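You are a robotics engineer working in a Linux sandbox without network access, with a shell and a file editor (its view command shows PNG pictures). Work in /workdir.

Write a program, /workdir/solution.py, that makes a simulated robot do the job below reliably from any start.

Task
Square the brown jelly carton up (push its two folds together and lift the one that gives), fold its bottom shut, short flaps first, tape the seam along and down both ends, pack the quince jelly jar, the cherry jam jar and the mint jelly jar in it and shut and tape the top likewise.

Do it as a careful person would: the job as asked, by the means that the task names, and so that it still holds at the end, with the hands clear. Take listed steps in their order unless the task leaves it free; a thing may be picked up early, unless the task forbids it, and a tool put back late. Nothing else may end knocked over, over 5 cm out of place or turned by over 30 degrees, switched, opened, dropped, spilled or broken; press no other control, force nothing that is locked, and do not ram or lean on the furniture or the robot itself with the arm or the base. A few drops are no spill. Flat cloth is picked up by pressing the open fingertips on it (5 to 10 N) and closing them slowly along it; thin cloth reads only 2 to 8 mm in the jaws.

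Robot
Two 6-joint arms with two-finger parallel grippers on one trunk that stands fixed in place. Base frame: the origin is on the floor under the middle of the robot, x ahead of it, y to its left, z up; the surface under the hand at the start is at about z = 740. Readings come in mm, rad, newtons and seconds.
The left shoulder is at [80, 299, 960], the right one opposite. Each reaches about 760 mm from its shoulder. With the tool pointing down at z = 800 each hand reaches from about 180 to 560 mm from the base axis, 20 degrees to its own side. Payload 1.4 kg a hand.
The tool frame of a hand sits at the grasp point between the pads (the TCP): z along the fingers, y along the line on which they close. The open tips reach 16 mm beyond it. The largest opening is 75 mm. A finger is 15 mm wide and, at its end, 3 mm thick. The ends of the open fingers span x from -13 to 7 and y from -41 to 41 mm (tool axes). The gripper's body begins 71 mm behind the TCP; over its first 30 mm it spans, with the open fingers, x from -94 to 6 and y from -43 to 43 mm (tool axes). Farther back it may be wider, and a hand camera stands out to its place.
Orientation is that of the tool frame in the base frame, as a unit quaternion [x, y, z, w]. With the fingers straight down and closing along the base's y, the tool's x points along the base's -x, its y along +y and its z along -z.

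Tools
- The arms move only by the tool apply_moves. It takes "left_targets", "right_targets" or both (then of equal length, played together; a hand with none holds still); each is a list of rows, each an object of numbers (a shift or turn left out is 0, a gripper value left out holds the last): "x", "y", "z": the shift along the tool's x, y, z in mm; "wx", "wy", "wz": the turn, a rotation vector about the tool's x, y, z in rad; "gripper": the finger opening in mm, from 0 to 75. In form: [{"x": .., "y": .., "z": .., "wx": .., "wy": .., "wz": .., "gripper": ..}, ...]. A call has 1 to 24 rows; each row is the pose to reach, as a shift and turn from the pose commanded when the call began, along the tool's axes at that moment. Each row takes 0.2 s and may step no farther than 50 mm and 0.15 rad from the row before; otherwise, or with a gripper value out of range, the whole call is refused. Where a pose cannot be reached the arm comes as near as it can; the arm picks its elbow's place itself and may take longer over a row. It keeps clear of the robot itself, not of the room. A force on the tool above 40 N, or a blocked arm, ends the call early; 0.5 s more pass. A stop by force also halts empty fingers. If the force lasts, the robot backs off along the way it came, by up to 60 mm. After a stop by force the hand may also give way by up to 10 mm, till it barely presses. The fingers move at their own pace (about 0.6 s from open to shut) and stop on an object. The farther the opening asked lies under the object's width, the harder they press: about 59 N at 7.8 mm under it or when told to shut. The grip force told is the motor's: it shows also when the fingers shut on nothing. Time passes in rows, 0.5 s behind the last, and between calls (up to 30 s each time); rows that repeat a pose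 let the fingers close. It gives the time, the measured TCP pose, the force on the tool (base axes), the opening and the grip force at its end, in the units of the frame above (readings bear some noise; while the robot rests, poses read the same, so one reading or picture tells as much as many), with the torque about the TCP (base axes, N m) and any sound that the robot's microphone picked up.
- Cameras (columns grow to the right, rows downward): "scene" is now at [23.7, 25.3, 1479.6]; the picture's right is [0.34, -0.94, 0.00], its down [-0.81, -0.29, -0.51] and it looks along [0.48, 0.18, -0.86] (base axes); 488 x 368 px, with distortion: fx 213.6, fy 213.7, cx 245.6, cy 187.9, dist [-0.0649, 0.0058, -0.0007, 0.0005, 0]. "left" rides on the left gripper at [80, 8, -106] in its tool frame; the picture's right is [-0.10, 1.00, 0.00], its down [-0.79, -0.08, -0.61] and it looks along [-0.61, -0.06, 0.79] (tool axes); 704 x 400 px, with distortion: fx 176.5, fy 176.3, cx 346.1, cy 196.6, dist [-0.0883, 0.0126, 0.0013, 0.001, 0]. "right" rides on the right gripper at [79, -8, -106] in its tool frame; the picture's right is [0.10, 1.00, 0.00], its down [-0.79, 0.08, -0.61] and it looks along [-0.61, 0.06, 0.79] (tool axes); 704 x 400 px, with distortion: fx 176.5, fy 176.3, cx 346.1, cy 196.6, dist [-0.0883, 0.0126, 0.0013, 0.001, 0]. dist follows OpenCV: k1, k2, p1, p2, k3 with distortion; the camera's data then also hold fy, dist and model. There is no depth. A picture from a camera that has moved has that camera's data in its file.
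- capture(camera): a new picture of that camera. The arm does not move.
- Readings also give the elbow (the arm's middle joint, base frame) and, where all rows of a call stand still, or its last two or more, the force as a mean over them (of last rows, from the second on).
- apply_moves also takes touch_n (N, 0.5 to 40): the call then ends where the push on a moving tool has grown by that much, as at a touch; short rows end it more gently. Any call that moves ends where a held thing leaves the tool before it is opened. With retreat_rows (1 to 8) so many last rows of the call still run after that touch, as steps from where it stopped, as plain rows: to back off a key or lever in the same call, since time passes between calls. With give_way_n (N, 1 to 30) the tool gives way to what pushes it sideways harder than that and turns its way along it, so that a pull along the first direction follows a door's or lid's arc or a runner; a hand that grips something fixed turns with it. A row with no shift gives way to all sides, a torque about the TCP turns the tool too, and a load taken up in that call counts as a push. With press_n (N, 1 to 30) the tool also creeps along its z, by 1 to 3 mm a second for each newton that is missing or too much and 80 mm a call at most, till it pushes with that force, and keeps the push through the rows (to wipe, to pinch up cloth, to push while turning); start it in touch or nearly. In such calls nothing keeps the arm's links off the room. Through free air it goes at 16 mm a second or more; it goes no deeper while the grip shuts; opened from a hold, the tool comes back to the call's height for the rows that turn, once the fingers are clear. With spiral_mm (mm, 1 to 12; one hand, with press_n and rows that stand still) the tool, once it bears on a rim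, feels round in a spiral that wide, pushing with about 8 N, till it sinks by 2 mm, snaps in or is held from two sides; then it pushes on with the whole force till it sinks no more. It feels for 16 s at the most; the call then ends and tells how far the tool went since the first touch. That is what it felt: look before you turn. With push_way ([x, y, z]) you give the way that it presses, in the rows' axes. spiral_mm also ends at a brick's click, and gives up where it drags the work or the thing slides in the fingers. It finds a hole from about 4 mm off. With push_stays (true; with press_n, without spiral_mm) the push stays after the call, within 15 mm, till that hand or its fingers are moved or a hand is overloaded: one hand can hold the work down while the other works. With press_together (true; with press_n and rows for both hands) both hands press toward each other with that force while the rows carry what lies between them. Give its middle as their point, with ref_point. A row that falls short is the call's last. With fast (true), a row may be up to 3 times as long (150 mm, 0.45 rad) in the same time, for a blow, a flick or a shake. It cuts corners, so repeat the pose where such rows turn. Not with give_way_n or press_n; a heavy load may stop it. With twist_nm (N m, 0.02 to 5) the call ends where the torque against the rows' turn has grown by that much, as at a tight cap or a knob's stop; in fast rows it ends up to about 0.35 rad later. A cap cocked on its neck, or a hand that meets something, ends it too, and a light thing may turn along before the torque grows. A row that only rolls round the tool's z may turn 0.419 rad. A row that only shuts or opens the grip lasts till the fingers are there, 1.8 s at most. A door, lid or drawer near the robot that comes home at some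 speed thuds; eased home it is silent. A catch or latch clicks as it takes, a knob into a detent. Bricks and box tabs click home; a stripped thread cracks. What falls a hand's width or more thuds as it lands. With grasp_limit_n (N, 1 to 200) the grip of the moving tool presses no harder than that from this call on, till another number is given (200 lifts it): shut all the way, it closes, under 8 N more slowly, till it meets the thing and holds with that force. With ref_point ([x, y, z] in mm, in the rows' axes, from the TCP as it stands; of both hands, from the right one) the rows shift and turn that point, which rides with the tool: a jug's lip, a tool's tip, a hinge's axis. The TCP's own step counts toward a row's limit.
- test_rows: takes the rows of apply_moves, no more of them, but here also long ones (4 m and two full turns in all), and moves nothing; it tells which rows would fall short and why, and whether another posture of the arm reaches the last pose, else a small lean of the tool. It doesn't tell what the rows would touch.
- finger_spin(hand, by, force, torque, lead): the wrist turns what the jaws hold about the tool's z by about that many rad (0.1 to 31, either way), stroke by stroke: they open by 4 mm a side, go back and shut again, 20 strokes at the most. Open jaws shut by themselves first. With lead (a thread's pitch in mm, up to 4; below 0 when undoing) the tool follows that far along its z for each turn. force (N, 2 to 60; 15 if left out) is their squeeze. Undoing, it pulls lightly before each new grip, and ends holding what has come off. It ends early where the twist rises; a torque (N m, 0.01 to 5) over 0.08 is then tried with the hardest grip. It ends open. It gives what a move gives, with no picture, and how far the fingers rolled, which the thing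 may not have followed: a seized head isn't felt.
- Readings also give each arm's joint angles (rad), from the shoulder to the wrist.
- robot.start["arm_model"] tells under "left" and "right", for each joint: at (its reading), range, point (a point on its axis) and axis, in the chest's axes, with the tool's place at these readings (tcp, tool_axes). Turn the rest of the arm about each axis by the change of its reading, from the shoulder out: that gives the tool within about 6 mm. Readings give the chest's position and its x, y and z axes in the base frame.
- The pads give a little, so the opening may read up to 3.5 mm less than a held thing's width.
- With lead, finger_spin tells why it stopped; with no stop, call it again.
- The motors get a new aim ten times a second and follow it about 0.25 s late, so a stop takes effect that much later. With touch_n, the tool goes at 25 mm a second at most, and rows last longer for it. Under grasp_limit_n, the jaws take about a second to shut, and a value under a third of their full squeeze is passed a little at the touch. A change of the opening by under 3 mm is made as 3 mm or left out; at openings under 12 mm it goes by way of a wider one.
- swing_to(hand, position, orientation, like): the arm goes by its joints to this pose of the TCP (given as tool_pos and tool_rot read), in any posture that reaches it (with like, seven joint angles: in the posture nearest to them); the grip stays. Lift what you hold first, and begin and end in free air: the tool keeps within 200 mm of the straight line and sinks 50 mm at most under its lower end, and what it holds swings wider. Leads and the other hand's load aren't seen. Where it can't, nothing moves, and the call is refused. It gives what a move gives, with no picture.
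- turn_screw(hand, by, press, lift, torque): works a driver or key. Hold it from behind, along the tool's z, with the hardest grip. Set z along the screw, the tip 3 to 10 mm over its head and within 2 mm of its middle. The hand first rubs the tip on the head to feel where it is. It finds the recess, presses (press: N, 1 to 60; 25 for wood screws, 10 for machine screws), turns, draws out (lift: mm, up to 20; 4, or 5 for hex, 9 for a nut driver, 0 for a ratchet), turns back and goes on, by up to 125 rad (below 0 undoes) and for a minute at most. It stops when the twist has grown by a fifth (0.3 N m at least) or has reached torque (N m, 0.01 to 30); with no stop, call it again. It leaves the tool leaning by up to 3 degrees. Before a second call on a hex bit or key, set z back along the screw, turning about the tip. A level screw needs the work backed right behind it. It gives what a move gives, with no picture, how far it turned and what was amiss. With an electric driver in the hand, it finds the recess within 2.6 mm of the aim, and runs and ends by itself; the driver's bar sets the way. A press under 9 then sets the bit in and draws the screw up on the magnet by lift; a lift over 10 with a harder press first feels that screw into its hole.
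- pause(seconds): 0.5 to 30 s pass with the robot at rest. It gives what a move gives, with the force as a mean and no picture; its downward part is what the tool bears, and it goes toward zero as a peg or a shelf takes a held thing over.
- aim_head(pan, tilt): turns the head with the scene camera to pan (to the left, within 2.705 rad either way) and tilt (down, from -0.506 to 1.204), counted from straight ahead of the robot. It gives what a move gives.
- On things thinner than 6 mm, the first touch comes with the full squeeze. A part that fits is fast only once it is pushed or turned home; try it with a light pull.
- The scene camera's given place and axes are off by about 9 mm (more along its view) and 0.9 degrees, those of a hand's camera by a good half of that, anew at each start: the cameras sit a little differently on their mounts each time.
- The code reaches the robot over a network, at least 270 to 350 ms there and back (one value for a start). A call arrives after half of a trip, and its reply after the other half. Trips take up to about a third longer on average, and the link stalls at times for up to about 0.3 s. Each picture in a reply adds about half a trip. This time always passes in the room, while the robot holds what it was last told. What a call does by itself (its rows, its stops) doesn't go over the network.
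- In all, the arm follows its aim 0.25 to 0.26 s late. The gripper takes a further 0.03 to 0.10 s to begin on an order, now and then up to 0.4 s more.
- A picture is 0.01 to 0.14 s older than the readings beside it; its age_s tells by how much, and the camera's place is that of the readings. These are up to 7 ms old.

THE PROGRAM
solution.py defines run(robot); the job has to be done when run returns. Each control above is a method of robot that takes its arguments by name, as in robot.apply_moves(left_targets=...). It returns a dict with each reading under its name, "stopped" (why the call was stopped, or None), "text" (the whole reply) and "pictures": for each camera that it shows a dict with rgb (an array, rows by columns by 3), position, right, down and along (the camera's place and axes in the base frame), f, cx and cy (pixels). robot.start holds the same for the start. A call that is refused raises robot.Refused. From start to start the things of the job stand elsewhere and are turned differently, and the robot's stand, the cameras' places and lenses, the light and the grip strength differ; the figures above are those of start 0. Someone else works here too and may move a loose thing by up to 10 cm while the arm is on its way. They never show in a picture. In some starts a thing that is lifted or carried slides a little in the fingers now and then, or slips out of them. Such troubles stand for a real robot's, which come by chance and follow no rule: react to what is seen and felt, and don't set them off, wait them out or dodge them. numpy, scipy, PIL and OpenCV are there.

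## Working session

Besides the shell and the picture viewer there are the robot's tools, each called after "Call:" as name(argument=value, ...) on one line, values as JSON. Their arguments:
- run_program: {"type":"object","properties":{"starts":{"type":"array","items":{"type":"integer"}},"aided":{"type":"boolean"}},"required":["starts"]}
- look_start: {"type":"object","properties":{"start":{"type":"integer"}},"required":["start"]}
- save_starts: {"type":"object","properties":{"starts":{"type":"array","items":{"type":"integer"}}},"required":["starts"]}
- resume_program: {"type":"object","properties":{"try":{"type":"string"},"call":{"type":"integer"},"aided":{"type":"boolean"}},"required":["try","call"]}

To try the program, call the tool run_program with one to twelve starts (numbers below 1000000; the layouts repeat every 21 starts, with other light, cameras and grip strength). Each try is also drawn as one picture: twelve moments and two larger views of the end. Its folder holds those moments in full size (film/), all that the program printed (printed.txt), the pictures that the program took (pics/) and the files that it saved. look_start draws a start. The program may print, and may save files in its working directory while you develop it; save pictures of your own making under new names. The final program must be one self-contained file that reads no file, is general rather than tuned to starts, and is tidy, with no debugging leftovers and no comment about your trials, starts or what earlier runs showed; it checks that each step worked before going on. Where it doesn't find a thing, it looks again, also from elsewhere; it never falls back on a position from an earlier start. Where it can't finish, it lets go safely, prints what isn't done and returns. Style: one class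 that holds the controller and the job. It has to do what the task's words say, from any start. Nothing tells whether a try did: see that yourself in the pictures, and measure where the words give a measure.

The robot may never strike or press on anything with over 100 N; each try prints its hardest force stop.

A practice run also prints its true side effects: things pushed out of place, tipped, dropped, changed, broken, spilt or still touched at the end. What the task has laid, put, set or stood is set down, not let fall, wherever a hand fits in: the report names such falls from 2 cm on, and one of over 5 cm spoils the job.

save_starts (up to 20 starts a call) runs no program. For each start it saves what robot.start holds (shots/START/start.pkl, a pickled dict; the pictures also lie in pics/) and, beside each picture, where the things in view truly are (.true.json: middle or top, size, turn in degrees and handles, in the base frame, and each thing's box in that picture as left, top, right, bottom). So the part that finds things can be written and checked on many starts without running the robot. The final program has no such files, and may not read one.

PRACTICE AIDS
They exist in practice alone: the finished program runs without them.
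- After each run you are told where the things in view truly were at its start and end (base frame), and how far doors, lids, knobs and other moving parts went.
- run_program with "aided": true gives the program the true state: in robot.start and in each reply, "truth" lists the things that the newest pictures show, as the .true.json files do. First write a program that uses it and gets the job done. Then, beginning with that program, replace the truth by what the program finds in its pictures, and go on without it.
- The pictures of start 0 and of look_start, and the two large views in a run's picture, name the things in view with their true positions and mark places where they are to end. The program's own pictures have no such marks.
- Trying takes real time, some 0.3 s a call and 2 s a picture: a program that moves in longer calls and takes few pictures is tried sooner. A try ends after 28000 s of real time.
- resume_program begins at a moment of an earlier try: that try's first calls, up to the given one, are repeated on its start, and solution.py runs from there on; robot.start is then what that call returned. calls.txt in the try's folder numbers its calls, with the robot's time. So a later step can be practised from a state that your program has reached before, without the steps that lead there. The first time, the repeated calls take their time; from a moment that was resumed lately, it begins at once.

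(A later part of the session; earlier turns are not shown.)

```bash
cd /workdir; cat src/b_vision.py
```

```text
# ---------------------------------------------------------------- pictures

def make_view(picture):
    """A picture's camera, and its colours as log ratios that are zero on the grey table."""
    rgb = cv2.GaussianBlur(picture['rgb'].astype(np.float32), (0, 0), 0.6) + 2
    red, green, blue = np.log(rgb).transpose(2, 0, 1)
    warm, lime, light = red - blue, green - (red + blue) / 2, rgb.mean(2)
    grey = (light > 60) & (rgb.max(2) < 245) & (np.abs(warm) < 0.4)
    cast = np.percentile(warm[grey], 25) if grey.any() else 0
    tint = np.median(lime[grey & (warm <= cast + 0.05)]) if grey.any() else 0
    axes = np.column_stack([picture['right'], picture['down'], picture['along']])
    return SimpleNamespace(
        eye=np.array(picture['position'], float), axes=Rotation.from_matrix(axes).as_matrix(),
        focal=vec(picture['f'], picture.get('fy', picture['f'])), centre=vec(picture['cx'], picture['cy']),
        dist=np.array(picture['dist'], float), light=np.log(light), green=green,
        warm=(warm - cast).astype(np.float32), lime=(lime - tint).astype(np.float32),
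        brown=(rgb[..., 0] * np.exp(-cast) - rgb[..., 2]).astype(np.float32))


def distort(view, x):
    k1, k2, p1, p2, k3 = view.dist
    r2, a, b = dot(x, x)[..., None], x[..., :1], x[..., 1:]
    skew = np.concatenate([2 * p1 * a * b + p2 * (r2 + 2 * a * a), p1 * (r2 + 2 * b * b) + 2 * p2 * a * b], -1)
    return x * (1 + r2 * (k1 + r2 * (k2 + r2 * k3))) + skew


def project(view, points):
    local = (points - view.eye) @ view.axes
    depth = np.maximum(local[..., 2], 1e-3 + norm(local[..., :2]) / 3.5)
    return distort(view, local[..., :2] / depth[..., None]) * view.focal + view.centre


def in_picture(view, pixels, border=3):
    return ((pixels > border) & (pixels < np.array(view.light.shape[::-1]) - 1 - border)).all(-1)


def sample(image, pixels):
    grid = np.asarray(pixels, np.float32).reshape(-1, pixels.shape[-2], 2)
    return cv2.remap(image, grid, None, cv2.INTER_LINEAR, borderMode=cv2.BORDER_REPLICATE).reshape(pixels.shape[:-1])


def in_sight(view, points, border=3):
    """Whether the points are in the picture and not behind the robot."""
    centres, radii = view.balls
    rays, offsets = unit(points - view.eye), centres - view.eye
    depth = rays @ offsets.T
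    hidden = (dot(offsets, offsets) - depth ** 2 < radii ** 2) & (depth > 0)
    hidden &= depth - radii < norm(points - view.eye)[..., None]
    return in_picture(view, project(view, points), border) & ~hidden.any(-1)


def plan_view(middle, half, cell, z):
    """A square grid of points at height z."""
    steps = np.arange(-half, half + cell / 2, cell)
    return level(middle, z) + steps[:, None, None] * EX + steps[None, :, None] * EY


def peak(profiles):
    """The place of each row's maximum, between its samples, and its height."""
    rows, k = np.arange(len(profiles)), np.clip(profiles.argmax(1), 1, profiles.shape[1] - 2)
    before, at, after = (profiles[rows, k + d] for d in (-1, 0, 1))
    return k + np.clip((before - after) / np.minimum(2 * (before - 2 * at + after), -1e-6), -1, 1), profiles.max(1)


def rim_points(panels, rim, lift):
    chosen = panels[rim[:, 0].astype(int)]
    normal = unit(cross(chosen[:, 1], chosen[:, 2]))
    return chosen[:, 0] + (rim[:, None, 1:3] @ chosen[:, 1:])[:, 0] + lift[:, None] * normal


def rim_edges(view, panels, rim):
    """Where rim points appear: lift to the face that shows, point, outward direction in space and in the picture."""
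    chosen = panels[rim[:, 0].astype(int)]
    normal = unit(cross(chosen[:, 1], chosen[:, 2]))
    outward = unit((rim[:, None, 3:5] @ chosen[:, 1:])[:, 0])
    tangent = cross(normal, outward)
    beside = unit(cross(rim_points(panels, rim, np.zeros(len(rim))) - view.eye, tangent))
    beside *= np.sign(dot(beside, outward))[:, None]
    lift = 1.5 * np.sign(dot(beside, normal))
    points = rim_points(panels, rim, lift)
    pixels = project(view, points)
    across = unit(project(view, points + tangent) - pixels)[:, ::-1] * [1, -1]
    return lift, points, beside, across * np.sign(dot(project(view, points + beside) - pixels, across))[:, None]


def match_outline(view, panels, reach):
    """The carton's outline points, and how many pixels farther out its brown ends near each (nan: nowhere)."""
    lift, points, beside, across = rim_edges(view, panels, RIM)
    keep = in_sight(view, points, 6)
    for gap in (1.2, 9):
        keep &= np.isinf(first_hit(panels, view.eye, points + gap * beside - view.eye))
    rim, lift, points, across = RIM[keep], lift[keep], points[keep], across[keep]
    if not len(rim):
        return rim, lift, points, across, np.zeros(0)
    steps = np.arange(-reach - 3, reach + 3.1, 0.5)
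    line = project(view, points)[:, None] + steps[:, None] * across[:, None]
    warm, light, brown = (sample(image, line) for image in (view.warm, view.light, view.brown))
    ends = (warm[:, :-12] > 0.42) & (warm[:, 12:] < 0.28) & (light[:, 12:] > np.log(45))
    place, height = peak(np.where(ends, brown[:, 4:-8] - brown[:, 8:-4], 0))
    return rim, lift, points, across, np.where(height > 6, steps[6] + place / 2, np.nan)


def brown_mask(view):
    return (view.warm > 0.42) & (view.lime < 0.17) & (view.lime > -0.12) & (view.light > np.log(25))


def silhouette(view, panels):
    mask = np.zeros(view.light.shape, np.uint8)
    for quad in np.round(project(view, panel_corners(panels)) * 8).astype(np.int32):
        cv2.fillConvexPoly(mask, quad, 1, shift=3)
    return mask


def centroid(mask):
    moments = cv2.moments(mask, True)
    return vec(moments['m10'], moments['m01']) / max(moments['m00'], 1)


def carton_blob(view):
    """The largest brown patch over the working area."""
    mask = cv2.morphologyEx(brown_mask(view).astype(np.uint8), cv2.MORPH_CLOSE, np.ones((3, 3), np.uint8))
    count, labels = cv2.connectedComponents(cv2.morphologyEx(mask, cv2.MORPH_OPEN, np.ones((5, 5), np.uint8)))
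    area = plan_view(vec(450, 0), 600, 10, TABLE + 30)[35:86]
    votes = np.bincount(np.round(sample(labels.astype(np.float32), project(view, area))).astype(int).ravel(),
                        minlength=count + 1)
    blob = (labels == 1 + votes[1:].argmax()).astype(np.uint8)
    outlines = cv2.findContours(blob, cv2.RETR_EXTERNAL, cv2.CHAIN_APPROX_SIMPLE)[0]
    return cv2.drawContours(blob, outlines, -1, 1, -1)


def overlay(view, blob, stance, state):
    """The state shifted so that its silhouette is centred on the blob, and how well the two then overlap."""
    state, target = state.copy(), centroid(blob)
    for _ in range(3):
        mask = silhouette(view, carton_panels(stance, state))
        middle = carton_middle(stance, state)
        slope = (project(view, middle + np.eye(3)[:2]) - project(view, middle)).T
        shift = np.linalg.solve(slope, target - centroid(mask))
        if norm(shift) < 3:
            break
        state[:2] += np.clip(shift, -250, 250)
    return np.count_nonzero(mask & blob) / max(np.count_nonzero(mask | blob), 1), state


def slot_depth(view, state):
    """How dark the slots between the flaps are where a flat carton in this state has them on top."""
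    along, across = heading(state[2]), heading(state[2] + 90)
    slots = level(state, TABLE + 11) - 35 * along + np.r_[-118:-58:5, 63:123:5][:, None, None] * across
    light = sample(view.light, project(view, slots + np.arange(-15, 16, 1.5)[:, None] * along))
    return np.median(np.median(light, 1) - light[:, 6:-6].min(1))
```

```bash
cd /workdir; cat dev/base.py
```

```text
import json, pickle
HANDS=('left','right'); UP=np.array([0,0,1.])
class Rec:
    def __init__(s,robot):
        s._r=robot; s.start=robot.start; s.Refused=robot.Refused; s._f=open('calls.pkl','wb'); s.n=0
        s._dump('start',{},robot.start)
    def _dump(s,name,kw,r):
        pickle.dump((name,kw,r),s._f); s._f.flush()
    def __getattr__(s,name):
        def f(**kw):
            r=getattr(s._r,name)(**kw); s.n+=1; s._dump(name,kw,r); return r
        return f
class Base:
    def __init__(s, robot, cal=None, resume=None):
        robot=Rec(robot); s.r=robot; s.last=robot.start; s.logf=open('log.txt','w'); s.take(robot.start)
        x=json.load(open('/workdir/dev/cal.json')).get(str(cal),{})
        s.model={h:Model(h,x.get(h)) for h in HANDS}; s.loads={h:[] for h in HANDS}; s.bias={h:np.zeros(6) for h in HANDS}; s.quiet=False
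        if resume:
            import glob
            st=pickle.load(open(glob.glob('/workdir/runs/%s*/state_%s.pkl'%resume)[0],'rb')); s.cmd,s.goal,s.loads,s.bias,s.mem,s.r.n,s.last=st
        else:
            s.cmd={h:s.meas(h) for h in HANDS}; s.goal={h:s.pose(h) for h in HANDS}; s.mem={}
    def save(s,name):
        s.log('SAVE',name,'call',s.r.n); pickle.dump((s.cmd,s.goal,s.loads,s.bias,s.mem,s.r.n,s.last),open('state_%s.pkl'%name,'wb'))
    def log(s,*a):
        print(*a,file=s.logf,flush=True)
    def meas(s,h):
        return np.array(s.last[h+'_tool_pos']),Rot.from_quat(s.last[h+'_tool_rot']).as_matrix()
    def q(s,h): return ik(h,*s.meas(h))[0]
    def pose(s,h): return s.model[h].pose(s.q(h),s.loads[h])
    def force(s,h):
        q=s.q(h); tau=KP*(q-ik(h,*s.cmd[h])[0])-torques(h,q,s.loads[h])
        J=np.array([torques(h,q,[((0,0,10),e)]) for e in np.eye(3)]).T; W=1/np.array([.4,.5,.5,.2,.06,.06])
        return np.linalg.lstsq(J*W[:,None],tau*W,rcond=None)[0]
    def report(s,hs):
        extra=[l for l in s.last['text'].split('\n') if not l.startswith(('left_','right_','chest','head','clock')) and 'joints allow' not in l and not l.startswith('stops so far')]
        for h in hs:
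            p,R=s.pose(h); pc,Rc=s.goal[h]
            if not s.quiet: s.log('#%d'%s.r.n,h[0],pc.round().astype(int),'err',(p-pc).round().astype(int),np.degrees(Rot.from_matrix(R@Rc.T).as_rotvec()).round().astype(int),'F',np.round(s.last[h+'_ft_force']).astype(int),s.force(h).round().astype(int),'g',s.last[h+'_grip_width'])
        if extra or s.last['stopped']: s.log('   !!',s.last['stopped'],extra)
    def path(s,paths,step=36,astep=0.12,**kw):
        """paths: hand -> list of (p,R,grip[,push]) waypoints of equal length; push = (point in tool axes, force exerted)"""
        hs=list(paths); cur={h:s.goal[h] for h in hs}; dense={h:[] for h in hs}
        for k in range(len(paths[hs[0]])):
            n=1
            for h in hs:
                p,R=paths[h][k][:2]
                n=max(n,np.ceil(np.linalg.norm(np.array(p)-cur[h][0])/step),np.ceil(Rot.from_matrix(cur[h][1].T@R).magnitude()/astep))
            n=int(n)
            for h in hs:
                p,R,g=paths[h][k][:3]; p=np.array(p,float); p0,R0=cur[h]; w=Rot.from_matrix(R0.T@R).as_rotvec()
                loads=s.loads[h]+[(pt,-np.array(F,float)) for pt,F in paths[h][k][3:]]
                for i in range(1,n+1):
                    pp,RR=p0+(p-p0)*i/n,R0@rv(w*i/n); q,m=s.model[h].joints(pp,RR,loads)
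                    q=q-torques(h,q,loads)/KP+s.bias[h]
                    m=min(m,(q-LO).min(),(HI-q).min())
                    if m<0:
                        s.log('LIMIT',h,pp.round(),q.round(2),round(m,2)); q=np.clip(q,LO+.01,HI-.01)
                        if m<-0.1: raise RuntimeError('limit')
                    dense[h].append((q,g))
                cur[h]=(p,R)
        rows={h:[] for h in hs}; prev={h:ik(h,*s.cmd[h])[0] for h in hs}
        for k in range(len(dense[hs[0]])):
            n=1
            for h in hs:
                a,b=fk(h,prev[h]),fk(h,dense[h][k][0])
                n=int(max(n,np.ceil(np.linalg.norm(a[0]-b[0])/45),np.ceil(Rot.from_matrix(a[1].T@b[1]).magnitude()/.14)))
            for h in hs:
                q,g=dense[h][k]; rows[h]+=[(*fk(h,prev[h]+(q-prev[h])*i/n),g) for i in range(1,n+1)]; prev[h]=q
        s.goal.update(cur); N=len(rows[hs[0]])
        for a in range(0,N,24):
            args={}
            for h in hs:
                p0,R0=s.cmd[h]; args[h+'_targets']=L=[]
                for p,R,g in rows[h][a:a+24]:
                    row=dict(zip(['x','y','z','wx','wy','wz'],map(float,np.r_[R0.T@(p-p0),Rot.from_matrix(R0.T@R).as_rotvec()])))
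                    if g is not None: row['gripper']=float(g)
                    L.append(row)
            s.last=s.r.apply_moves(**args,**kw); s.take(s.last)
            for h in hs: s.cmd[h]=rows[h][a:a+24][-1][:2]
            bad=s.last['stopped'] or 'out of reach' in s.last['text']
            if bad or a+24>=N: s.report(hs)
            if bad:
                for h in (HANDS if s.last["stopped"] else hs): s.cmd[h]=s.meas(h); s.goal[h]=s.pose(h)
                return False
        return True
    def joint(s,h,p,R,g=None,**kw):
        M=s.model[h]; q0=M.joints(*s.goal[h])[0]; q1,m=M.joints(np.array(p,float),R)
        if m<0: s.log('UNREACHABLE',h,p,q1); return False
        n=1
        while True:
            P=[M.pose(q0+(q1-q0)*i/n) for i in range(n+1)]
            if all(np.linalg.norm(a[0]-b[0])<42 and Rot.from_matrix(a[1].T@b[1]).magnitude()<0.13 for a,b in zip(P,P[1:])): break
            n+=1
        return s.path({h:[(*x,g) for x in P[1:]]},step=44,astep=0.135,**kw)
    def move(s,h,p,R=None,g=None,push=None,**kw):
        return s.path({h:[(p,s.goal[h][1] if R is None else R,g)+((push,) if push else ())]},**kw)
    def settle(s,*hs):
        for h in hs: s.bias[h]=s.bias[h]+0.7*(s.model[h].joints(*s.goal[h],s.loads[h])[0]-s.q(h))
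        s.path({h:[(*s.goal[h],None)] for h in hs})
    def grip(s,h,g,**kw):
        return s.path({h:[(*s.goal[h],g)]*2},**kw)
    def look(s,*cams):
        for cam in cams:
            r=s.r.capture(camera=cam); s.take(r)
        return r['pictures'][cam]
    def take(s,r):
        s.truth={t['name'].replace('brown jelly carton ','') :t for t in r.get('truth',[])}
    def angles(s):
        s.log('  ANG',' '.join('%s=%d'%(''.join(w[0] for w in k.split()),t['now']) for k,t in sorted(s.truth.items()) if 'now' in t),*[(t['centre'],t['yaw'],t['tilt']) for k,t in s.truth.items() if k=='brown jelly carton'])
DOWN=frame([0,0,-1],[0,1,0])
def carry(c,h,a,b,R=DOWN,R2=DOWN,z=775):
    c.joint(h,[*a,880],R,75); c.move(h,[*a,z]); c.grip(h,0,grasp_limit_n=35); c.move(h,[*a,880]); c.joint(h,[*b,880],R2); c.log('grip',c.last[h+'_grip_width']); c.move(h,[*b,z+1],step=20); c.grip(h,75,grasp_limit_n=200); c.move(h,[*b,900])
def side(s,tilt,u=np.array([0,-1.,0])):
    t=np.radians(tilt); z=s*u*np.sin(t)-UP*np.cos(t); x=-np.cross(UP,u)
    return np.column_stack([x,np.cross(z,x),z])
def tcp(tip,R): return np.array(tip,float)-16*R[:,2]
TIP=(0,0,15)
```

```bash
cd /workdir; cat dev/tr.py
```

```text
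WALLS=('front','right','back','left')
def true_carton(c):
    """centre, axes (x along the long walls, y to the top, z from front to back), wall angle, flap angles from the truth"""
    T=c.truth; a=[T[k]['now'] if k!='back wall' else 180-T[k]['now'] for k in('left wall','right wall','back wall') if k in T]
    t=np.radians(a[0] if a else c.mem.get('open',90)); e=np.array([np.cos(t),0,np.sin(t)]); X=np.array([1.,0,0]); Y=np.array([0,1.,0])
    mid={'front':-75*e,'right':110*X,'back':75*e,'left':-110*X}; A=[];B=[]
    for k,m in mid.items():
        h=50.5 if k in('front','back') else 46.75
        if k+' wall' in T: A.append(m*1.015); B.append(T[k+' wall']['centre'])
        for e2,sg in(('bottom',-1),('top',1)):
            n='%s %s flap'%(k,e2)
            if n in T: A.append(m+sg*h*Y); B.append(T[n]['pivot'])
    if 'brown jelly carton' in T: A.append(mid['front']); B.append(T['brown jelly carton']['centre'])
    if len(A)<3:
        T0=T.get('brown jelly carton'); c.log('  few',T0); return c.mem['carton']
    A=np.array(A);B=np.array(B); R=Rot.align_vectors(B-B.mean(0),A-A.mean(0))[0].as_matrix(); o=B.mean(0)-R@A.mean(0)
    c.mem['open']=np.degrees(t)
    c.log('  CARTON',o.round(),'X',R[:,0].round(2),'Y',R[:,1].round(2),'open %.1f'%np.degrees(t),' '.join('%s=%.0f'%(''.join(w[0] for w in k.split()[:2]),v['now']) for k,v in sorted(T.items()) if 'flap' in k))
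    c.mem['carton']=o,R,np.degrees(t); return o,R,np.degrees(t)
ROLLER=np.array([141.5,-50.5,0]); GUN_COM=np.array([14,3,0.])
def gun_grip(tau,flip,gx,gz=-5):
    a=np.radians(tau); z=np.array([np.sin(a),0,-np.cos(a)]); R=frame(z,[0,-1 if flip else 1,0])
    return np.array([gx,-17.5,gz]),R
def gun_axes(d,theta):
    t=np.radians(theta); X=-UP*np.cos(t)-d*np.sin(t); Y=-d*np.cos(t)+UP*np.sin(t)
    return np.column_stack([X,Y,np.cross(X,Y)])
def gun_wp(c,roller,G,F=None):
    pg,Rg=c.mem['grip']; w=(roller+G@(pg-ROLLER),G@Rg,None)
    return w if F is None else w+((Rg.T@(ROLLER-pg),F),)
def gun_now(c,h='left'):
    """roller, axes, force on the roller"""
    pg,Rg=c.mem['grip']; q=c.q(h); pt=Rg.T@(ROLLER-pg)
    tau=KP*(q-ik(h,*c.cmd[h])[0])-torques(h,q,c.loads[h])
    J=np.array([torques(h,q,[(pt,e)]) for e in np.eye(3)]).T; W=1/np.array([.4,.5,.5,.2,.08,.08])
    F=np.linalg.lstsq(J*W[:,None],tau*W,rcond=None)[0]
    p,R=c.model[h].pose(q,c.loads[h]+[(pt,F)]); G=R@Rg.T
    T=c.truth.get('blue tape gun')
    c.log('  ROLLER',(p+R@pt).round(),'X',G[:,0].round(2),'F',F.round(1),'g',c.last[h+'_grip_width'],'ctr',(p-G@pg).round(),T and T['centre'],T and ('h',(p+G@([-93,-17.5,0]-pg)).round(),T['handles'][0]))
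    return p+R@pt,G,F
def take_gun(c,h,g,G,grip):
    p,R=g+G@grip[0],G@grip[1]
    c.joint(h,p+[0,0,100],R,60); c.move(h,p); c.grip(h,0,grasp_limit_n=200)
    c.mem['grip']=grip; c.loads[h]=[(grip[1].T@(GUN_COM-grip[0]),np.array([0,0,-4.7]))]
    c.move(h,p+[0,0,40],step=15); c.move(h,p+[0,0,110])
def put_gun(c,h,g,G):
    grip=c.mem['grip']; p,R=g+G@grip[0],G@grip[1]
    c.joint(h,p+[0,0,100],R); c.move(h,p+[0,0,15]); c.loads[h]=[]; c.move(h,p,step=8); c.grip(h,60); c.move(h,p+[0,0,110])
def true_gun(c):
    T=c.truth['blue tape gun']; c.log('  GUN',T); return np.array(T['centre'],float),rot(UP,T['yaw'])
def dirn(psi): return np.array([np.cos(np.radians(psi)),np.sin(np.radians(psi)),0])
def both(c,*W,**kw): return c.path({h:[w[h] for w in W] for h in W[0]},**kw)
def lean(d,deg):
    """fingers pointing down, leaning toward d"""
    return d*np.sin(np.radians(deg))-UP*np.cos(np.radians(deg))
def clamp(o,X,a,gap,F,beta=10,half=113,g=60):
    w={}
    for h,s in(('left',1),('right',-1)):
        dn=rot(-X,a)@-UP; i=s*X; b=np.radians(beta); z=i*np.cos(b)+dn*np.sin(b); x=dn*np.cos(b)-i*np.sin(b)
        R=np.column_stack([x,np.cross(z,x),z]); w[h]=(tcp(o-(half+gap)*i,R),R,g,(TIP,F*i))
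    return w
def turn(c,o,X,o2,X2,top,by,a0,F=8,keep=False):
    w=clamp(o,X,a0,30,0)
    if not keep:
        for h in HANDS: c.joint(h,*clamp(o+60*UP,X,a0,30,0)[h][:3]) or c.move(h,*clamp(o+60*UP,X,a0,30,0)[h][:3])
    both(c,w); both(c,clamp(o,X,a0,0,0),step=15); both(c,clamp(o,X,a0,0,F)); true_carton(c)
    at=lambda p,z:np.array([p[0],p[1],z]); o2=np.array(o2,float)
    both(c,clamp(o+10*UP,X,a0,0,F),clamp(at(o,top),X,a0,0,F),step=15)
    both(c,clamp(at(o2,top),X2,a0,0,F),*[clamp(at(o2,top),X2,a0+by*k,0,F) for k in np.linspace(0,1,7)[1:]],step=15); true_carton(c)
    both(c,clamp(o2+15*UP,X2,a0+by,0,F)); both(c,clamp(o2,X2,a0+by,0,F),step=6); true_carton(c)
    both(c,clamp(o2,X2,a0+by,0,0),clamp(o2,X2,a0+by,30,0),step=15); return true_carton(c)
def flap_wp(hinge,i,a,ln,r=58,out=0,F=0,g=60):
    t=np.radians(a); way=UP*np.cos(t)+i*np.sin(t); n=UP*np.sin(t)-i*np.cos(t); z=lean(i,ln); R=frame(z,np.cross(UP,i))
    return [(tcp(hinge+r*way+(3+out)*n,RR),RR,g,(TIP,-F*n)) for RR in(R,R*[-1,-1,1])]
def psi_of(C): return np.degrees(np.arctan2(C[1,0],C[0,0]))%180
def spin(c,o,p0,p1,z,o2=None):
    sg=np.sign(p1-p0); o=np.array([o[0],o[1],z]); o2=o if o2 is None else np.array([o2[0],o2[1],z])
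    def w(k,gap,up=0):
        d=dirn(p0+(p1-p0)*k); n=np.cross(UP,d); W={}
        for h,s in(('left',1),('right',-1)):
            t=o+(o2-o)*k+s*(85*d-sg*(78+gap)*n)+up*UP
            zz=lean(unit(np.array([0.35,-s,0])+0.5*s*sg*n),55); R=frame(zz,np.cross(zz,-UP)); W[h]=(tcp(t,R),R,0)
        return W
    both(c,w(0,25,60)); both(c,w(0,25)); both(c,w(0,0),*[w(k,0) for k in np.linspace(0,1,10)[1:]],w(1,25),step=15); return true_carton(c)
def fold(c,o,i,half,h,A,r=58,out=0,g=60,F=3):
    both(c,*[{hh:flap_wp(o+h*UP-s*half*i,s*i,a,np.interp(a,[0,90,140],[60,45,30]),r,out,F*np.clip(a/45,0,1),g)[0] for hh,s in(('left',1),('right',-1))} for a in A]); return true_carton(c)
def straddle(o,X,m,A,B,r=42,lam=55,FA=(0,0),FB=(0,0),back=0):
    """o: centre at the long hinges' height; m: inboard direction; A,B: (lateral, height) of the inner and outer tips; forces as (inboard, down)"""
    w={}
    for h,s in(('left',1),('right',-1)):
        i=s*X; z=lean(i,lam); base=o-76.5*m-111.5*i
        a=base+A[0]*m+A[1]*UP+r*i; b=base+B[0]*m+B[1]*UP+(r+(B[1]-A[1])/np.tan(np.radians(lam)))*i
        R=frame(z,a-b)
        if R[2,0]>0: R=R*[-1,-1,1]
        g=min(75,np.linalg.norm(a-b)); mid=a+unit(b-a)*g/2-7*R[:,0]-back*z; p=tcp(mid,R)
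        w[h]=(p,R,g,(R.T@(a-p),FA[0]*m-FA[1]*UP),(R.T@(b-p),FB[0]*m-FB[1]*UP))
    return w
def tip_now(c,h):
    F=c.force(h); p,R=c.model[h].pose(c.q(h),c.loads[h]+[(TIP,F)]); return p+16*R[:,2],F
def place(c,o,psi,o2,psi2,F=5,dz=25,half=78,lift=8):
    n=lambda p:np.cross(dirn(p),UP); o=np.array(o,float)+dz*UP; o2=np.array([o2[0],o2[1],o[2]])
    K=lambda o,p,gap,F:clamp(o,n(p),0,gap,F,12,half,70)
    both(c,K(o,psi,40,0)); both(c,K(o,psi,0,0),step=12)
    both(c,K(o,psi,0,F),K(o+lift*UP,psi,0,F),K(o2+lift*UP,psi2,0,F),K(o2,psi2,0,F),K(o2,psi2,0,0),K(o2,psi2,25,0),step=12); return true_carton(c)
def drag_plan(o,psi,o2,psi2,zt,ends=False):
    """zt: height of the flaps' top edges"""
    best=(-9,)
    for turn_ in((psi2-psi+90)%180-90,(psi2-psi+90)%180-90-180*np.sign((psi2-psi+90)%180-90)):
      for h in HANDS:
        for a,half,offs in((0,76.5,(-60,0,60)),(180,76.5,(-60,0,60)))+(((90,111.5,(-30,30)),(270,111.5,(-30,30))) if ends else()):
          for off in offs:
            for ln in(-15,0,15,30):
              for sg in(1,-1):
                W=[]
                for k in np.linspace(0,1,7):
                    d=dirn(psi+a+k*turn_); n=np.cross(UP,d); p=(1-k)*np.array([o[0],o[1],zt-22])+k*np.array([o2[0],o2[1],zt-22])+half*n+off*d
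                    z=lean(sg*d,ln); W.append((p,frame(z,sg*n)))
                m=9
                for p,R in [W[0],W[-1],(W[0][0]+50*UP,W[0][1]),(W[-1][0]+50*UP,W[-1][1])]+W[1:-1]:
                    m=min(m,ik(h,p,R)[1])
                    if m<best[0]: break
                m=min(m,.45)-abs(off)*.0005-abs(turn_)*.0005
                if m>best[0]: best=(m,h,W,(a,off,ln,sg,turn_))
    return best
def drag(c,o,psi,o2,psi2,zt,lift=3):
    m,h,W,info=drag_plan(o,psi,o2,psi2,zt); c.log('drag',round(m,2),h,info)
    c.joint(h,W[0][0]+55*UP,W[0][1],45); c.move(h,W[0][0]); c.grip(h,0,grasp_limit_n=30)
    c.path({h:[(p+lift*UP,R,0) for p,R in W]+[(*W[-1],0)]},step=18,astep=.08); c.grip(h,45,grasp_limit_n=200); c.move(h,W[-1][0]+55*UP)
    return h,true_carton(c)
def poke(tip,az,ln,g=0,F=np.zeros(3),roll=0):
    z=lean(dirn(az),ln); R=frame(z,np.cross(UP,dirn(az)))@rot([0,0,1],roll)
    return (tcp(tip,R),R,g,(TIP,np.array(F,float)))
def flap_pt(hinge,i,a,r,out=0,F=0):
    t=np.radians(a); way=UP*np.cos(t)+i*np.sin(t); n=UP*np.sin(t)-i*np.cos(t)
    return hinge+r*way+(4+out)*n,-F*n
def gun_go(c,top,d,al,up,th,Fd=0,Fz=0,step=10,look=(),lat=0):
    i=np.cross(UP,d)
    c.path({'right':[gun_wp(c,top+al*d+up*UP+lat*i,gun_axes(d,th),Fd*d+Fz*UP)]},step=step)
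    L=c.log; c.log=lambda *a:None; p,G,F=gun_now(c,'right'); o,C,t=true_carton(c); c.log=L; T=c.truth
    c.log('#%d cmd'%c.r.n,al,up,th,Fd,Fz,'| al %.0f up %.0f lat %.0f th %.0f  Fd %.1f Fz %.1f Fl %.1f'%((p-top)@d,(p-top)[2],(p-top)@i,np.degrees(np.arctan2(-G[:,0]@d,-G[2,0])),F@d,F[2],F@i),o.round(),'%.0f'%psi_of(C),*['%s=%.0f'%(''.join(w[0] for w in k.split()[:2]),v['now']) for k,v in sorted(T.items()) if 'flap' in k and k[0] in 'bf'])
    if look: c.look(*look)
class Roll:
    def __init__(s,c,o,d,h=52): s.c=c; s.top=o+h*UP; s.d=d; s.i=np.cross(UP,d); s.off=np.zeros(3)
    def __call__(s,al,up,th,Fd=0,Fz=0,step=5,look=(),fix=0.6):
        c,d,i,top=s.c,s.d,s.i,s.top; T=top+al*d+up*UP; f=Fd*d+Fz*UP
        c.path({'right':[gun_wp(c,T+s.off,gun_axes(d,th),f)]},step=step,astep=.06)
        L=c.log; c.log=lambda *a:None; p,G,F=gun_now(c,'right'); o,C,t=true_carton(c); c.log=L
        c.log('#%d cmd'%c.r.n,al,up,th,Fd,Fz,'| al %.0f up %.0f lat %.0f th %.0f  Fd %.1f Fz %.1f Fl %.1f'%((p-top)@d,(p-top)[2],(p-top)@i,np.degrees(np.arctan2(-G[:,0]@d,-G[2,0])),F@d,F[2],F@i),'off %.0f %.0f %.0f'%(s.off@d,s.off[2],s.off@i),o.round(),*['%s=%.0f'%(''.join(w[0] for w in k.split()[:2]),v['now']) for k,v in sorted(c.truth.items()) if 'flap' in k and k[0] in 'bf'])
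        e=T-p
        if f.any(): e-=unit(f)*(e@unit(f))
        s.off=s.off+fix*np.clip(e,-10,10); s.off*=min(1,20/max(1,np.linalg.norm(s.off)))
        if look: c.look(*look)
def probe(c,h,poses):
    p0,R0=c.cmd[h]
    rows=[dict(zip(['x','y','z','wx','wy','wz'],map(float,np.r_[R0.T@(p-p0),Rot.from_matrix(R0.T@R).as_rotvec()]))) for p,R in poses]
    return c.r.test_rows(**{h+'_targets':rows})
def longs(c,o,d,hz=50.5,err=0):
    i=np.cross(UP,d); o=o+err*i
    L=Flap(c,'left',o+hz*UP-76.5*i+35*d,i,-65); R=Flap(c,'right',o+hz*UP+76.5*i+35*d,-i,65)
    def step(l,r,g=.18):
        both(c,{'left':l,'right':r}); c.log(L.learn(g),'|',R.learn(g),'|',brief(c))
    step(L.wp(0,25),R.wp(0,25),0); step(L.wp(0,8),R.wp(0,8),0); step(L.wp(0),R.wp(0))
    for a in(8,16,26,38,50,62,74,85): step(L.wp(a),R.wp(a))
    L.T=R.T=0; step(L.wp(90,N=9),R.wp(90,N=9),0)
    p=tip_now(c,'left')[0]
    def spread(g,roll,F,both_=0,ln=50):
        R=poke(p,-65,ln)[1]; R=rot(dirn(-65),roll)@R; m=p-g/2*R[:,1]
        return (tcp(m,R),R,g,((0,g/2*(1-both_),15),-F*UP))
    c.path({'left':[spread(g,-6,9) for g in(0,12,24,36,48,56,56)]+[spread(56,0,9),spread(56,0,12,.7)]}); c.log(brief(c),tip_now(c,'left'),p)
    r=tip_now(c,'right')[0]
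    c.path({'right':[poke(r,65,52),poke(r+20*i+25*UP,65,52),poke(r+130*i+100*UP,65,52)]}); c.log(brief(c)); c.mem['hold']=spread(56,0,18,1,28)
    c.path({'left':[spread(56,0,13,1,40),c.mem['hold']]}); c.log(brief(c),tip_now(c,'left'),c.last['left_ft_force'])
def stroke(c,o,d,hz=52,F=5):
    i=np.cross(UP,d); go=Roll(c,o,d,hz)
    go(-150,-60,-8,step=10); go(-140,-60,-8); go(-132,-60,-8); go(-125,-60,-8,1,fix=0); go(-125,-60,-8,F,fix=0); go(-125,-35,-8,F,fix=0); go(-125,-8,-8,F,fix=0); go(-128,-3,-8,fix=0); go(-128,18,-6,fix=0); go(-102,18,0,fix=0); go(-102,13,0,0,-1,fix=0); go(-102,13,0,0,-F,fix=0)
    go(-75,13,2,0,-F,fix=0); go(-48,13,5,0,-F,fix=0)
    at=lambda across,along,up=0:o+(hz+2.5+up)*UP+across*i+along*d
    p,R,g,_=c.mem['hold']
    c.path({'left':[(p,R,g),(p+25*UP,R,g),poke(at(-52,20,25),-105,45,0),poke(at(-52,20,2),-105,45,0),poke(at(-52,20),-105,45,0,-18*UP)]},step=12); c.save('side')
    go(-20,13,12,0,-F,fix=0); go(10,13,22,0,-F,fix=0); go(50,13,35,0,-F,fix=0); go(85,13,46,0,-F,fix=0); go(106,13,52,0,-F,fix=0); c.save('edge'); go(110,17,54,fix=0); go(133,15,54); go(133,-14,54); go(125,-14,54,-1,fix=0)
    c.path({'left':[poke(at(-52,20),-105,45,0,-19*UP+3*d)]})
    go(125,-14,54,-F,fix=0); go(125,-38,54,-F,fix=0); go(125,-62,54,-F,fix=0); c.save('down')
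    for th in(46,40,34,28): go(125,-62,th,-F,fix=0)
    go(150,-62,30,fix=0); go(170,-40,30,fix=0); go(170,30,30,fix=0); go(170,80,30,fix=0)
class Flap:
    """one fingertip folding one flap; the push is learnt from how far the tip lags"""
    def __init__(s,c,h,hinge,i,az,tau=420,r=54,leans=(70,52)):
        s.c,s.h,s.hinge,s.i,s.az,s.tau,s.r,s.leans=c,h,np.array(hinge,float),i,az,tau,r,leans; s.N=0; s.T=0; s.a=0
    def wp(s,a,out=0,N=None,al=0):
        s.a=a; t=np.radians(a); s.way=UP*np.cos(t)+s.i*np.sin(t); s.n=UP*np.sin(t)-s.i*np.cos(t)
        s.p=s.hinge+s.r*s.way+(4+out)*s.n+al*np.cross(s.i,UP)
        f=np.zeros(3) if out else -((min(a/21,1)*s.tau/s.r+s.N) if N is None else N)*s.n+s.T*s.way
        return poke(s.p,s.az,np.interp(a,[0,90],s.leans),0,f)
    def learn(s,gain=0.18):
        p,F=tip_now(s.c,s.h); e=s.p-p
        s.N=np.clip(s.N-gain*e@s.n,-3,5); s.T=np.clip(s.T+gain*e@s.way,-1.2,1.2); v=p-s.hinge
        return '%s a %.0f r %.0f al %.0f Fn %.1f Ft %.1f N %.1f T %.1f'%(s.h[0],np.degrees(np.arctan2(v@s.i,v[2])+4/s.r),np.hypot(v@s.i,v[2]),v@np.cross(s.i,UP),F@s.n,F@s.way,s.N,s.T)
def brief(c):
    L=c.log; c.log=lambda *a:None; o,C,t=true_carton(c); c.log=L
    return '%s %.0f '%(o.round(),psi_of(C))+' '.join('%s=%.0f'%(''.join(w[0] for w in k.split()[:2]),v['now']) for k,v in sorted(c.truth.items()) if c.mem.get('end','top')+' flap' in k)
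```

```bash
cd /workdir; cat dev/t2.py
```

```text
YL=np.array([0,-1.,0])
def BETA(a): return min(18,np.degrees(np.arcsin(min(1,.225/abs(np.cos(np.radians(a)))))))
def tip_over(c,x0,z0,zt,x1,z1,half=80,a0=-50,F=8,by=90,g=40):
    at=lambda x,z,a,gap,F:clamp(np.array([x,0,z]),YL,a,gap,F,BETA(a),half,g)
    both(c,at(x0,z0,a0,22,0)); both(c,at(x0,z0,a0,0,0),at(x0,z0,a0,0,F),step=12); true_carton(c)
    both(c,at(x0,z0+10,a0,0,F),at(x0,zt,a0,0,F),*[at(x0+(x1-x0)*k,zt,a0+by*k,0,F) for k in np.linspace(0,1,16)[1:]],at(x1,z1+15,a0+by,0,F),step=15); true_carton(c)
    both(c,at(x1,z1-2,a0+by,0,F),step=4); true_carton(c)
    both(c,at(x1,z1,a0+by,0,0),at(x1,z1,a0+by,22,0),step=12); 
    both(c,*[at(x1,z1+60*k,a0+by*(1-k),22+15*np.sin(k*np.pi),0) for k in np.linspace(0,1,6)[1:]])
    return true_carton(c)
def jar_R(az,th):
    """camera toward az, fingers leaning toward the camera's side by th"""
    d=dirn(az); z=lean(d,th); return frame(z,np.cross(z,d))
PARK={'left':np.array([280,480,1000.]),'right':np.array([280,-480,1000.])}
def pack(c,h,jar,o,d,x,y,th):
    i=np.cross(UP,d); s=1 if h=='left' else -1; psi=np.degrees(np.arctan2(d[1],d[0]))
    v=np.array([60,300*s])-jar[:2]; az=np.degrees(np.arctan2(v[1],v[0])); R=jar_R(az,th); p=np.array([jar[0],jar[1],808.])
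    c.joint(h,p+70*UP,R,75); c.move(h,p,step=25); c.grip(h,0,grasp_limit_n=35); c.log('grip',c.last[h+'_grip_width'])
    c.loads[h]=[((0,0,35),np.array([0,0,-2.5]))]
    if not c.move(h,p+70*UP):
        c.loads[h]=[]; c.move(h,p+70*UP,R,75); c.look('scene',h); return False
    w=lambda x,z,th:(np.array([o[0],o[1],z])+x*d+y*i,jar_R(psi,th),None)
    c.joint(h,p+195*UP,jar_R(az,-18)); c.joint(h,*w(10,1003,-18)[:2])
    x0=x if x>60 or x<0 else 15
    c.path({h:[w(15,940,-5),w(min(x0,62),900,th)]},step=25); c.settle(h)
    c.path({h:[w(min(x0,62),828,th),w(x,828,th)]},step=18); c.loads[h]=[]; c.path({h:[w(x,814 if x>0 else 811,th)]},step=6); c.grip(h,61,grasp_limit_n=200)
    c.path({h:[w(x,880,th),w(10,960,-12),w(10,1000,-18)]},step=30); c.bias[h]=np.zeros(6)
    c.log(brief(c),[(k[:4],v['centre']) for k,v in c.truth.items() if 'jar' in k])
    c.joint(h,PARK[h],DOWN,75); return True

def jars(c): return [(k[:4],v['centre'],v.get('tilt')) for k,v in c.truth.items() if 'jar' in k]
def top_shorts(c,o,X):
    def w(h,a,out=0,F=3,ln=None,r=55):
        s=1 if h=='left' else -1
        return flap_wp(o+46.75*UP-s*111.5*X,s*X,a,ln or np.interp(a,[0,90,150],[60,45,20]),r,out,F,20)[0]
    def go(*W): both(c,*W); c.log(brief(c),[(p.round(),f.round(1)) for p,f in(tip_now(c,h) for h in HANDS)])
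    for h in HANDS: c.joint(h,*w(h,0,45,0)[:3])
    go(*[{h:w(h,0,out,0) for h in HANDS} for out in(15,0)])
    go(*[{h:w(h,a,0,F) for h in HANDS} for a,F in((10,2),(20,4),(35,5),(50,5),(70,5),(90,5))])
    go({'left':w('left',98,0,6,35),'right':w('right',100,0,5)},{'left':w('left',98,0,12,35),'right':w('right',105,0,5)})
    go(*[{'left':w('left',98,0,12,35),'right':w('right',a,0,5)} for a in(120,135,148)]); c.last=c.r.pause(seconds=6); c.look('scene')
    go(*[{'left':w('left',98,0,F,35),'right':w('right',a,0,F/3)} for a,F in((135,12),(120,9),(100,6))],*[{h:w(h,a,0,0) for h in HANDS} for a in(80,60,40)])
    c.path({h:[(c.goal[h][0]+[0,s*110,50],c.goal[h][1],0)] for h,s in(('left',1),('right',-1))})
    return true_carton(c)
def top_longs(c,o,d,hz=50.5):
    i=np.cross(UP,d)
    def near(a,F=0,out=0,r=34,side=0):
        p,f=flap_pt(o+46.75*UP+111.5*d-30*i,-d,a,r,out,F); return poke(p,np.degrees(np.arctan2(-d[1],-d[0])),np.interp(a,[55,90],[35,15]),0,f+side*i)
    L=Flap(c,'left',o+hz*UP-76.5*i+35*d,i,-65); R=Flap(c,'right',o+hz*UP+76.5*i+50*d,-i,65,r=57)
    def rep(*a): c.log(*a,brief(c),*[x for p,f in(tip_now(c,h) for h in HANDS) for x in(p.round(),f.round(1))])
    c.joint('right',*R.wp(0,50)[:3]); c.joint('left',*near(55,0,70)[:3])
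    c.path({'left':[near(55,0,10),near(62,2),near(75,6),near(90,10),near(98,20)]},step=12); rep(); c.look('scene')
    c.path({'right':[R.wp(0,8)]}); c.path({'right':[R.wp(0)]}); R.learn()
    for a in(8,16,26,38,50,62,74,85): both(c,{'right':R.wp(a),'left':near(98,20,side=4*min(1,a/16)*np.cos(np.radians(a)))}); rep(R.learn())
    R.T=0; c.path({'right':[R.wp(90,N=9)]}); r=tip_now(c,'right')[0]; c.save('first')
    p,Rr,g=L.wp(0,50)[:3]; c.path({'left':[near(98,0),near(90,0,115),(p+70*UP,Rr,0),(p,Rr,0)]})
    c.path({'right':[poke(r,65,44,0,-11*UP),poke(r,65,33,0,-20*UP)]}); rep(); c.look('scene')
    c.path({'left':[L.wp(0,8)]}); c.path({'left':[L.wp(0)]}); L.learn()
    for a in(8,16,26,38,50,62,74,85):
        both(c,{'left':L.wp(a),'right':poke(r,65,np.interp(a,[50,74],[33,52]),0,-np.interp(a,[50,74],[20,9])*UP-4*min(1,a/16)*np.cos(np.radians(a))*(a<55)*i)}); rep(L.learn())
    L.T=0; c.path({'left':[L.wp(90,N=9)]}); rep()
    p=tip_now(c,'left')[0]
    def spread(g,roll,F,both_=0,ln=50):
        R=poke(p,-65,ln)[1]; R=rot(dirn(-65),roll)@R; m=p-g/2*R[:,1]
        return (tcp(m,R),R,g,((0,g/2*(1-both_),15),-F*UP))
    c.path({'left':[spread(g,-6,9) for g in(0,12,24,36,48,56,56)]+[spread(56,0,9),spread(56,0,12,.7)]}); rep()
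    r=tip_now(c,'right')[0]
    c.path({'right':[poke(r,65,52),poke(r+20*i+25*UP,65,52),poke(r+130*i+100*UP,65,52)]}); rep(); c.mem['hold']=spread(56,0,18,1,28)
    c.path({'left':[spread(56,0,13,1,40),c.mem['hold']]}); rep()
```

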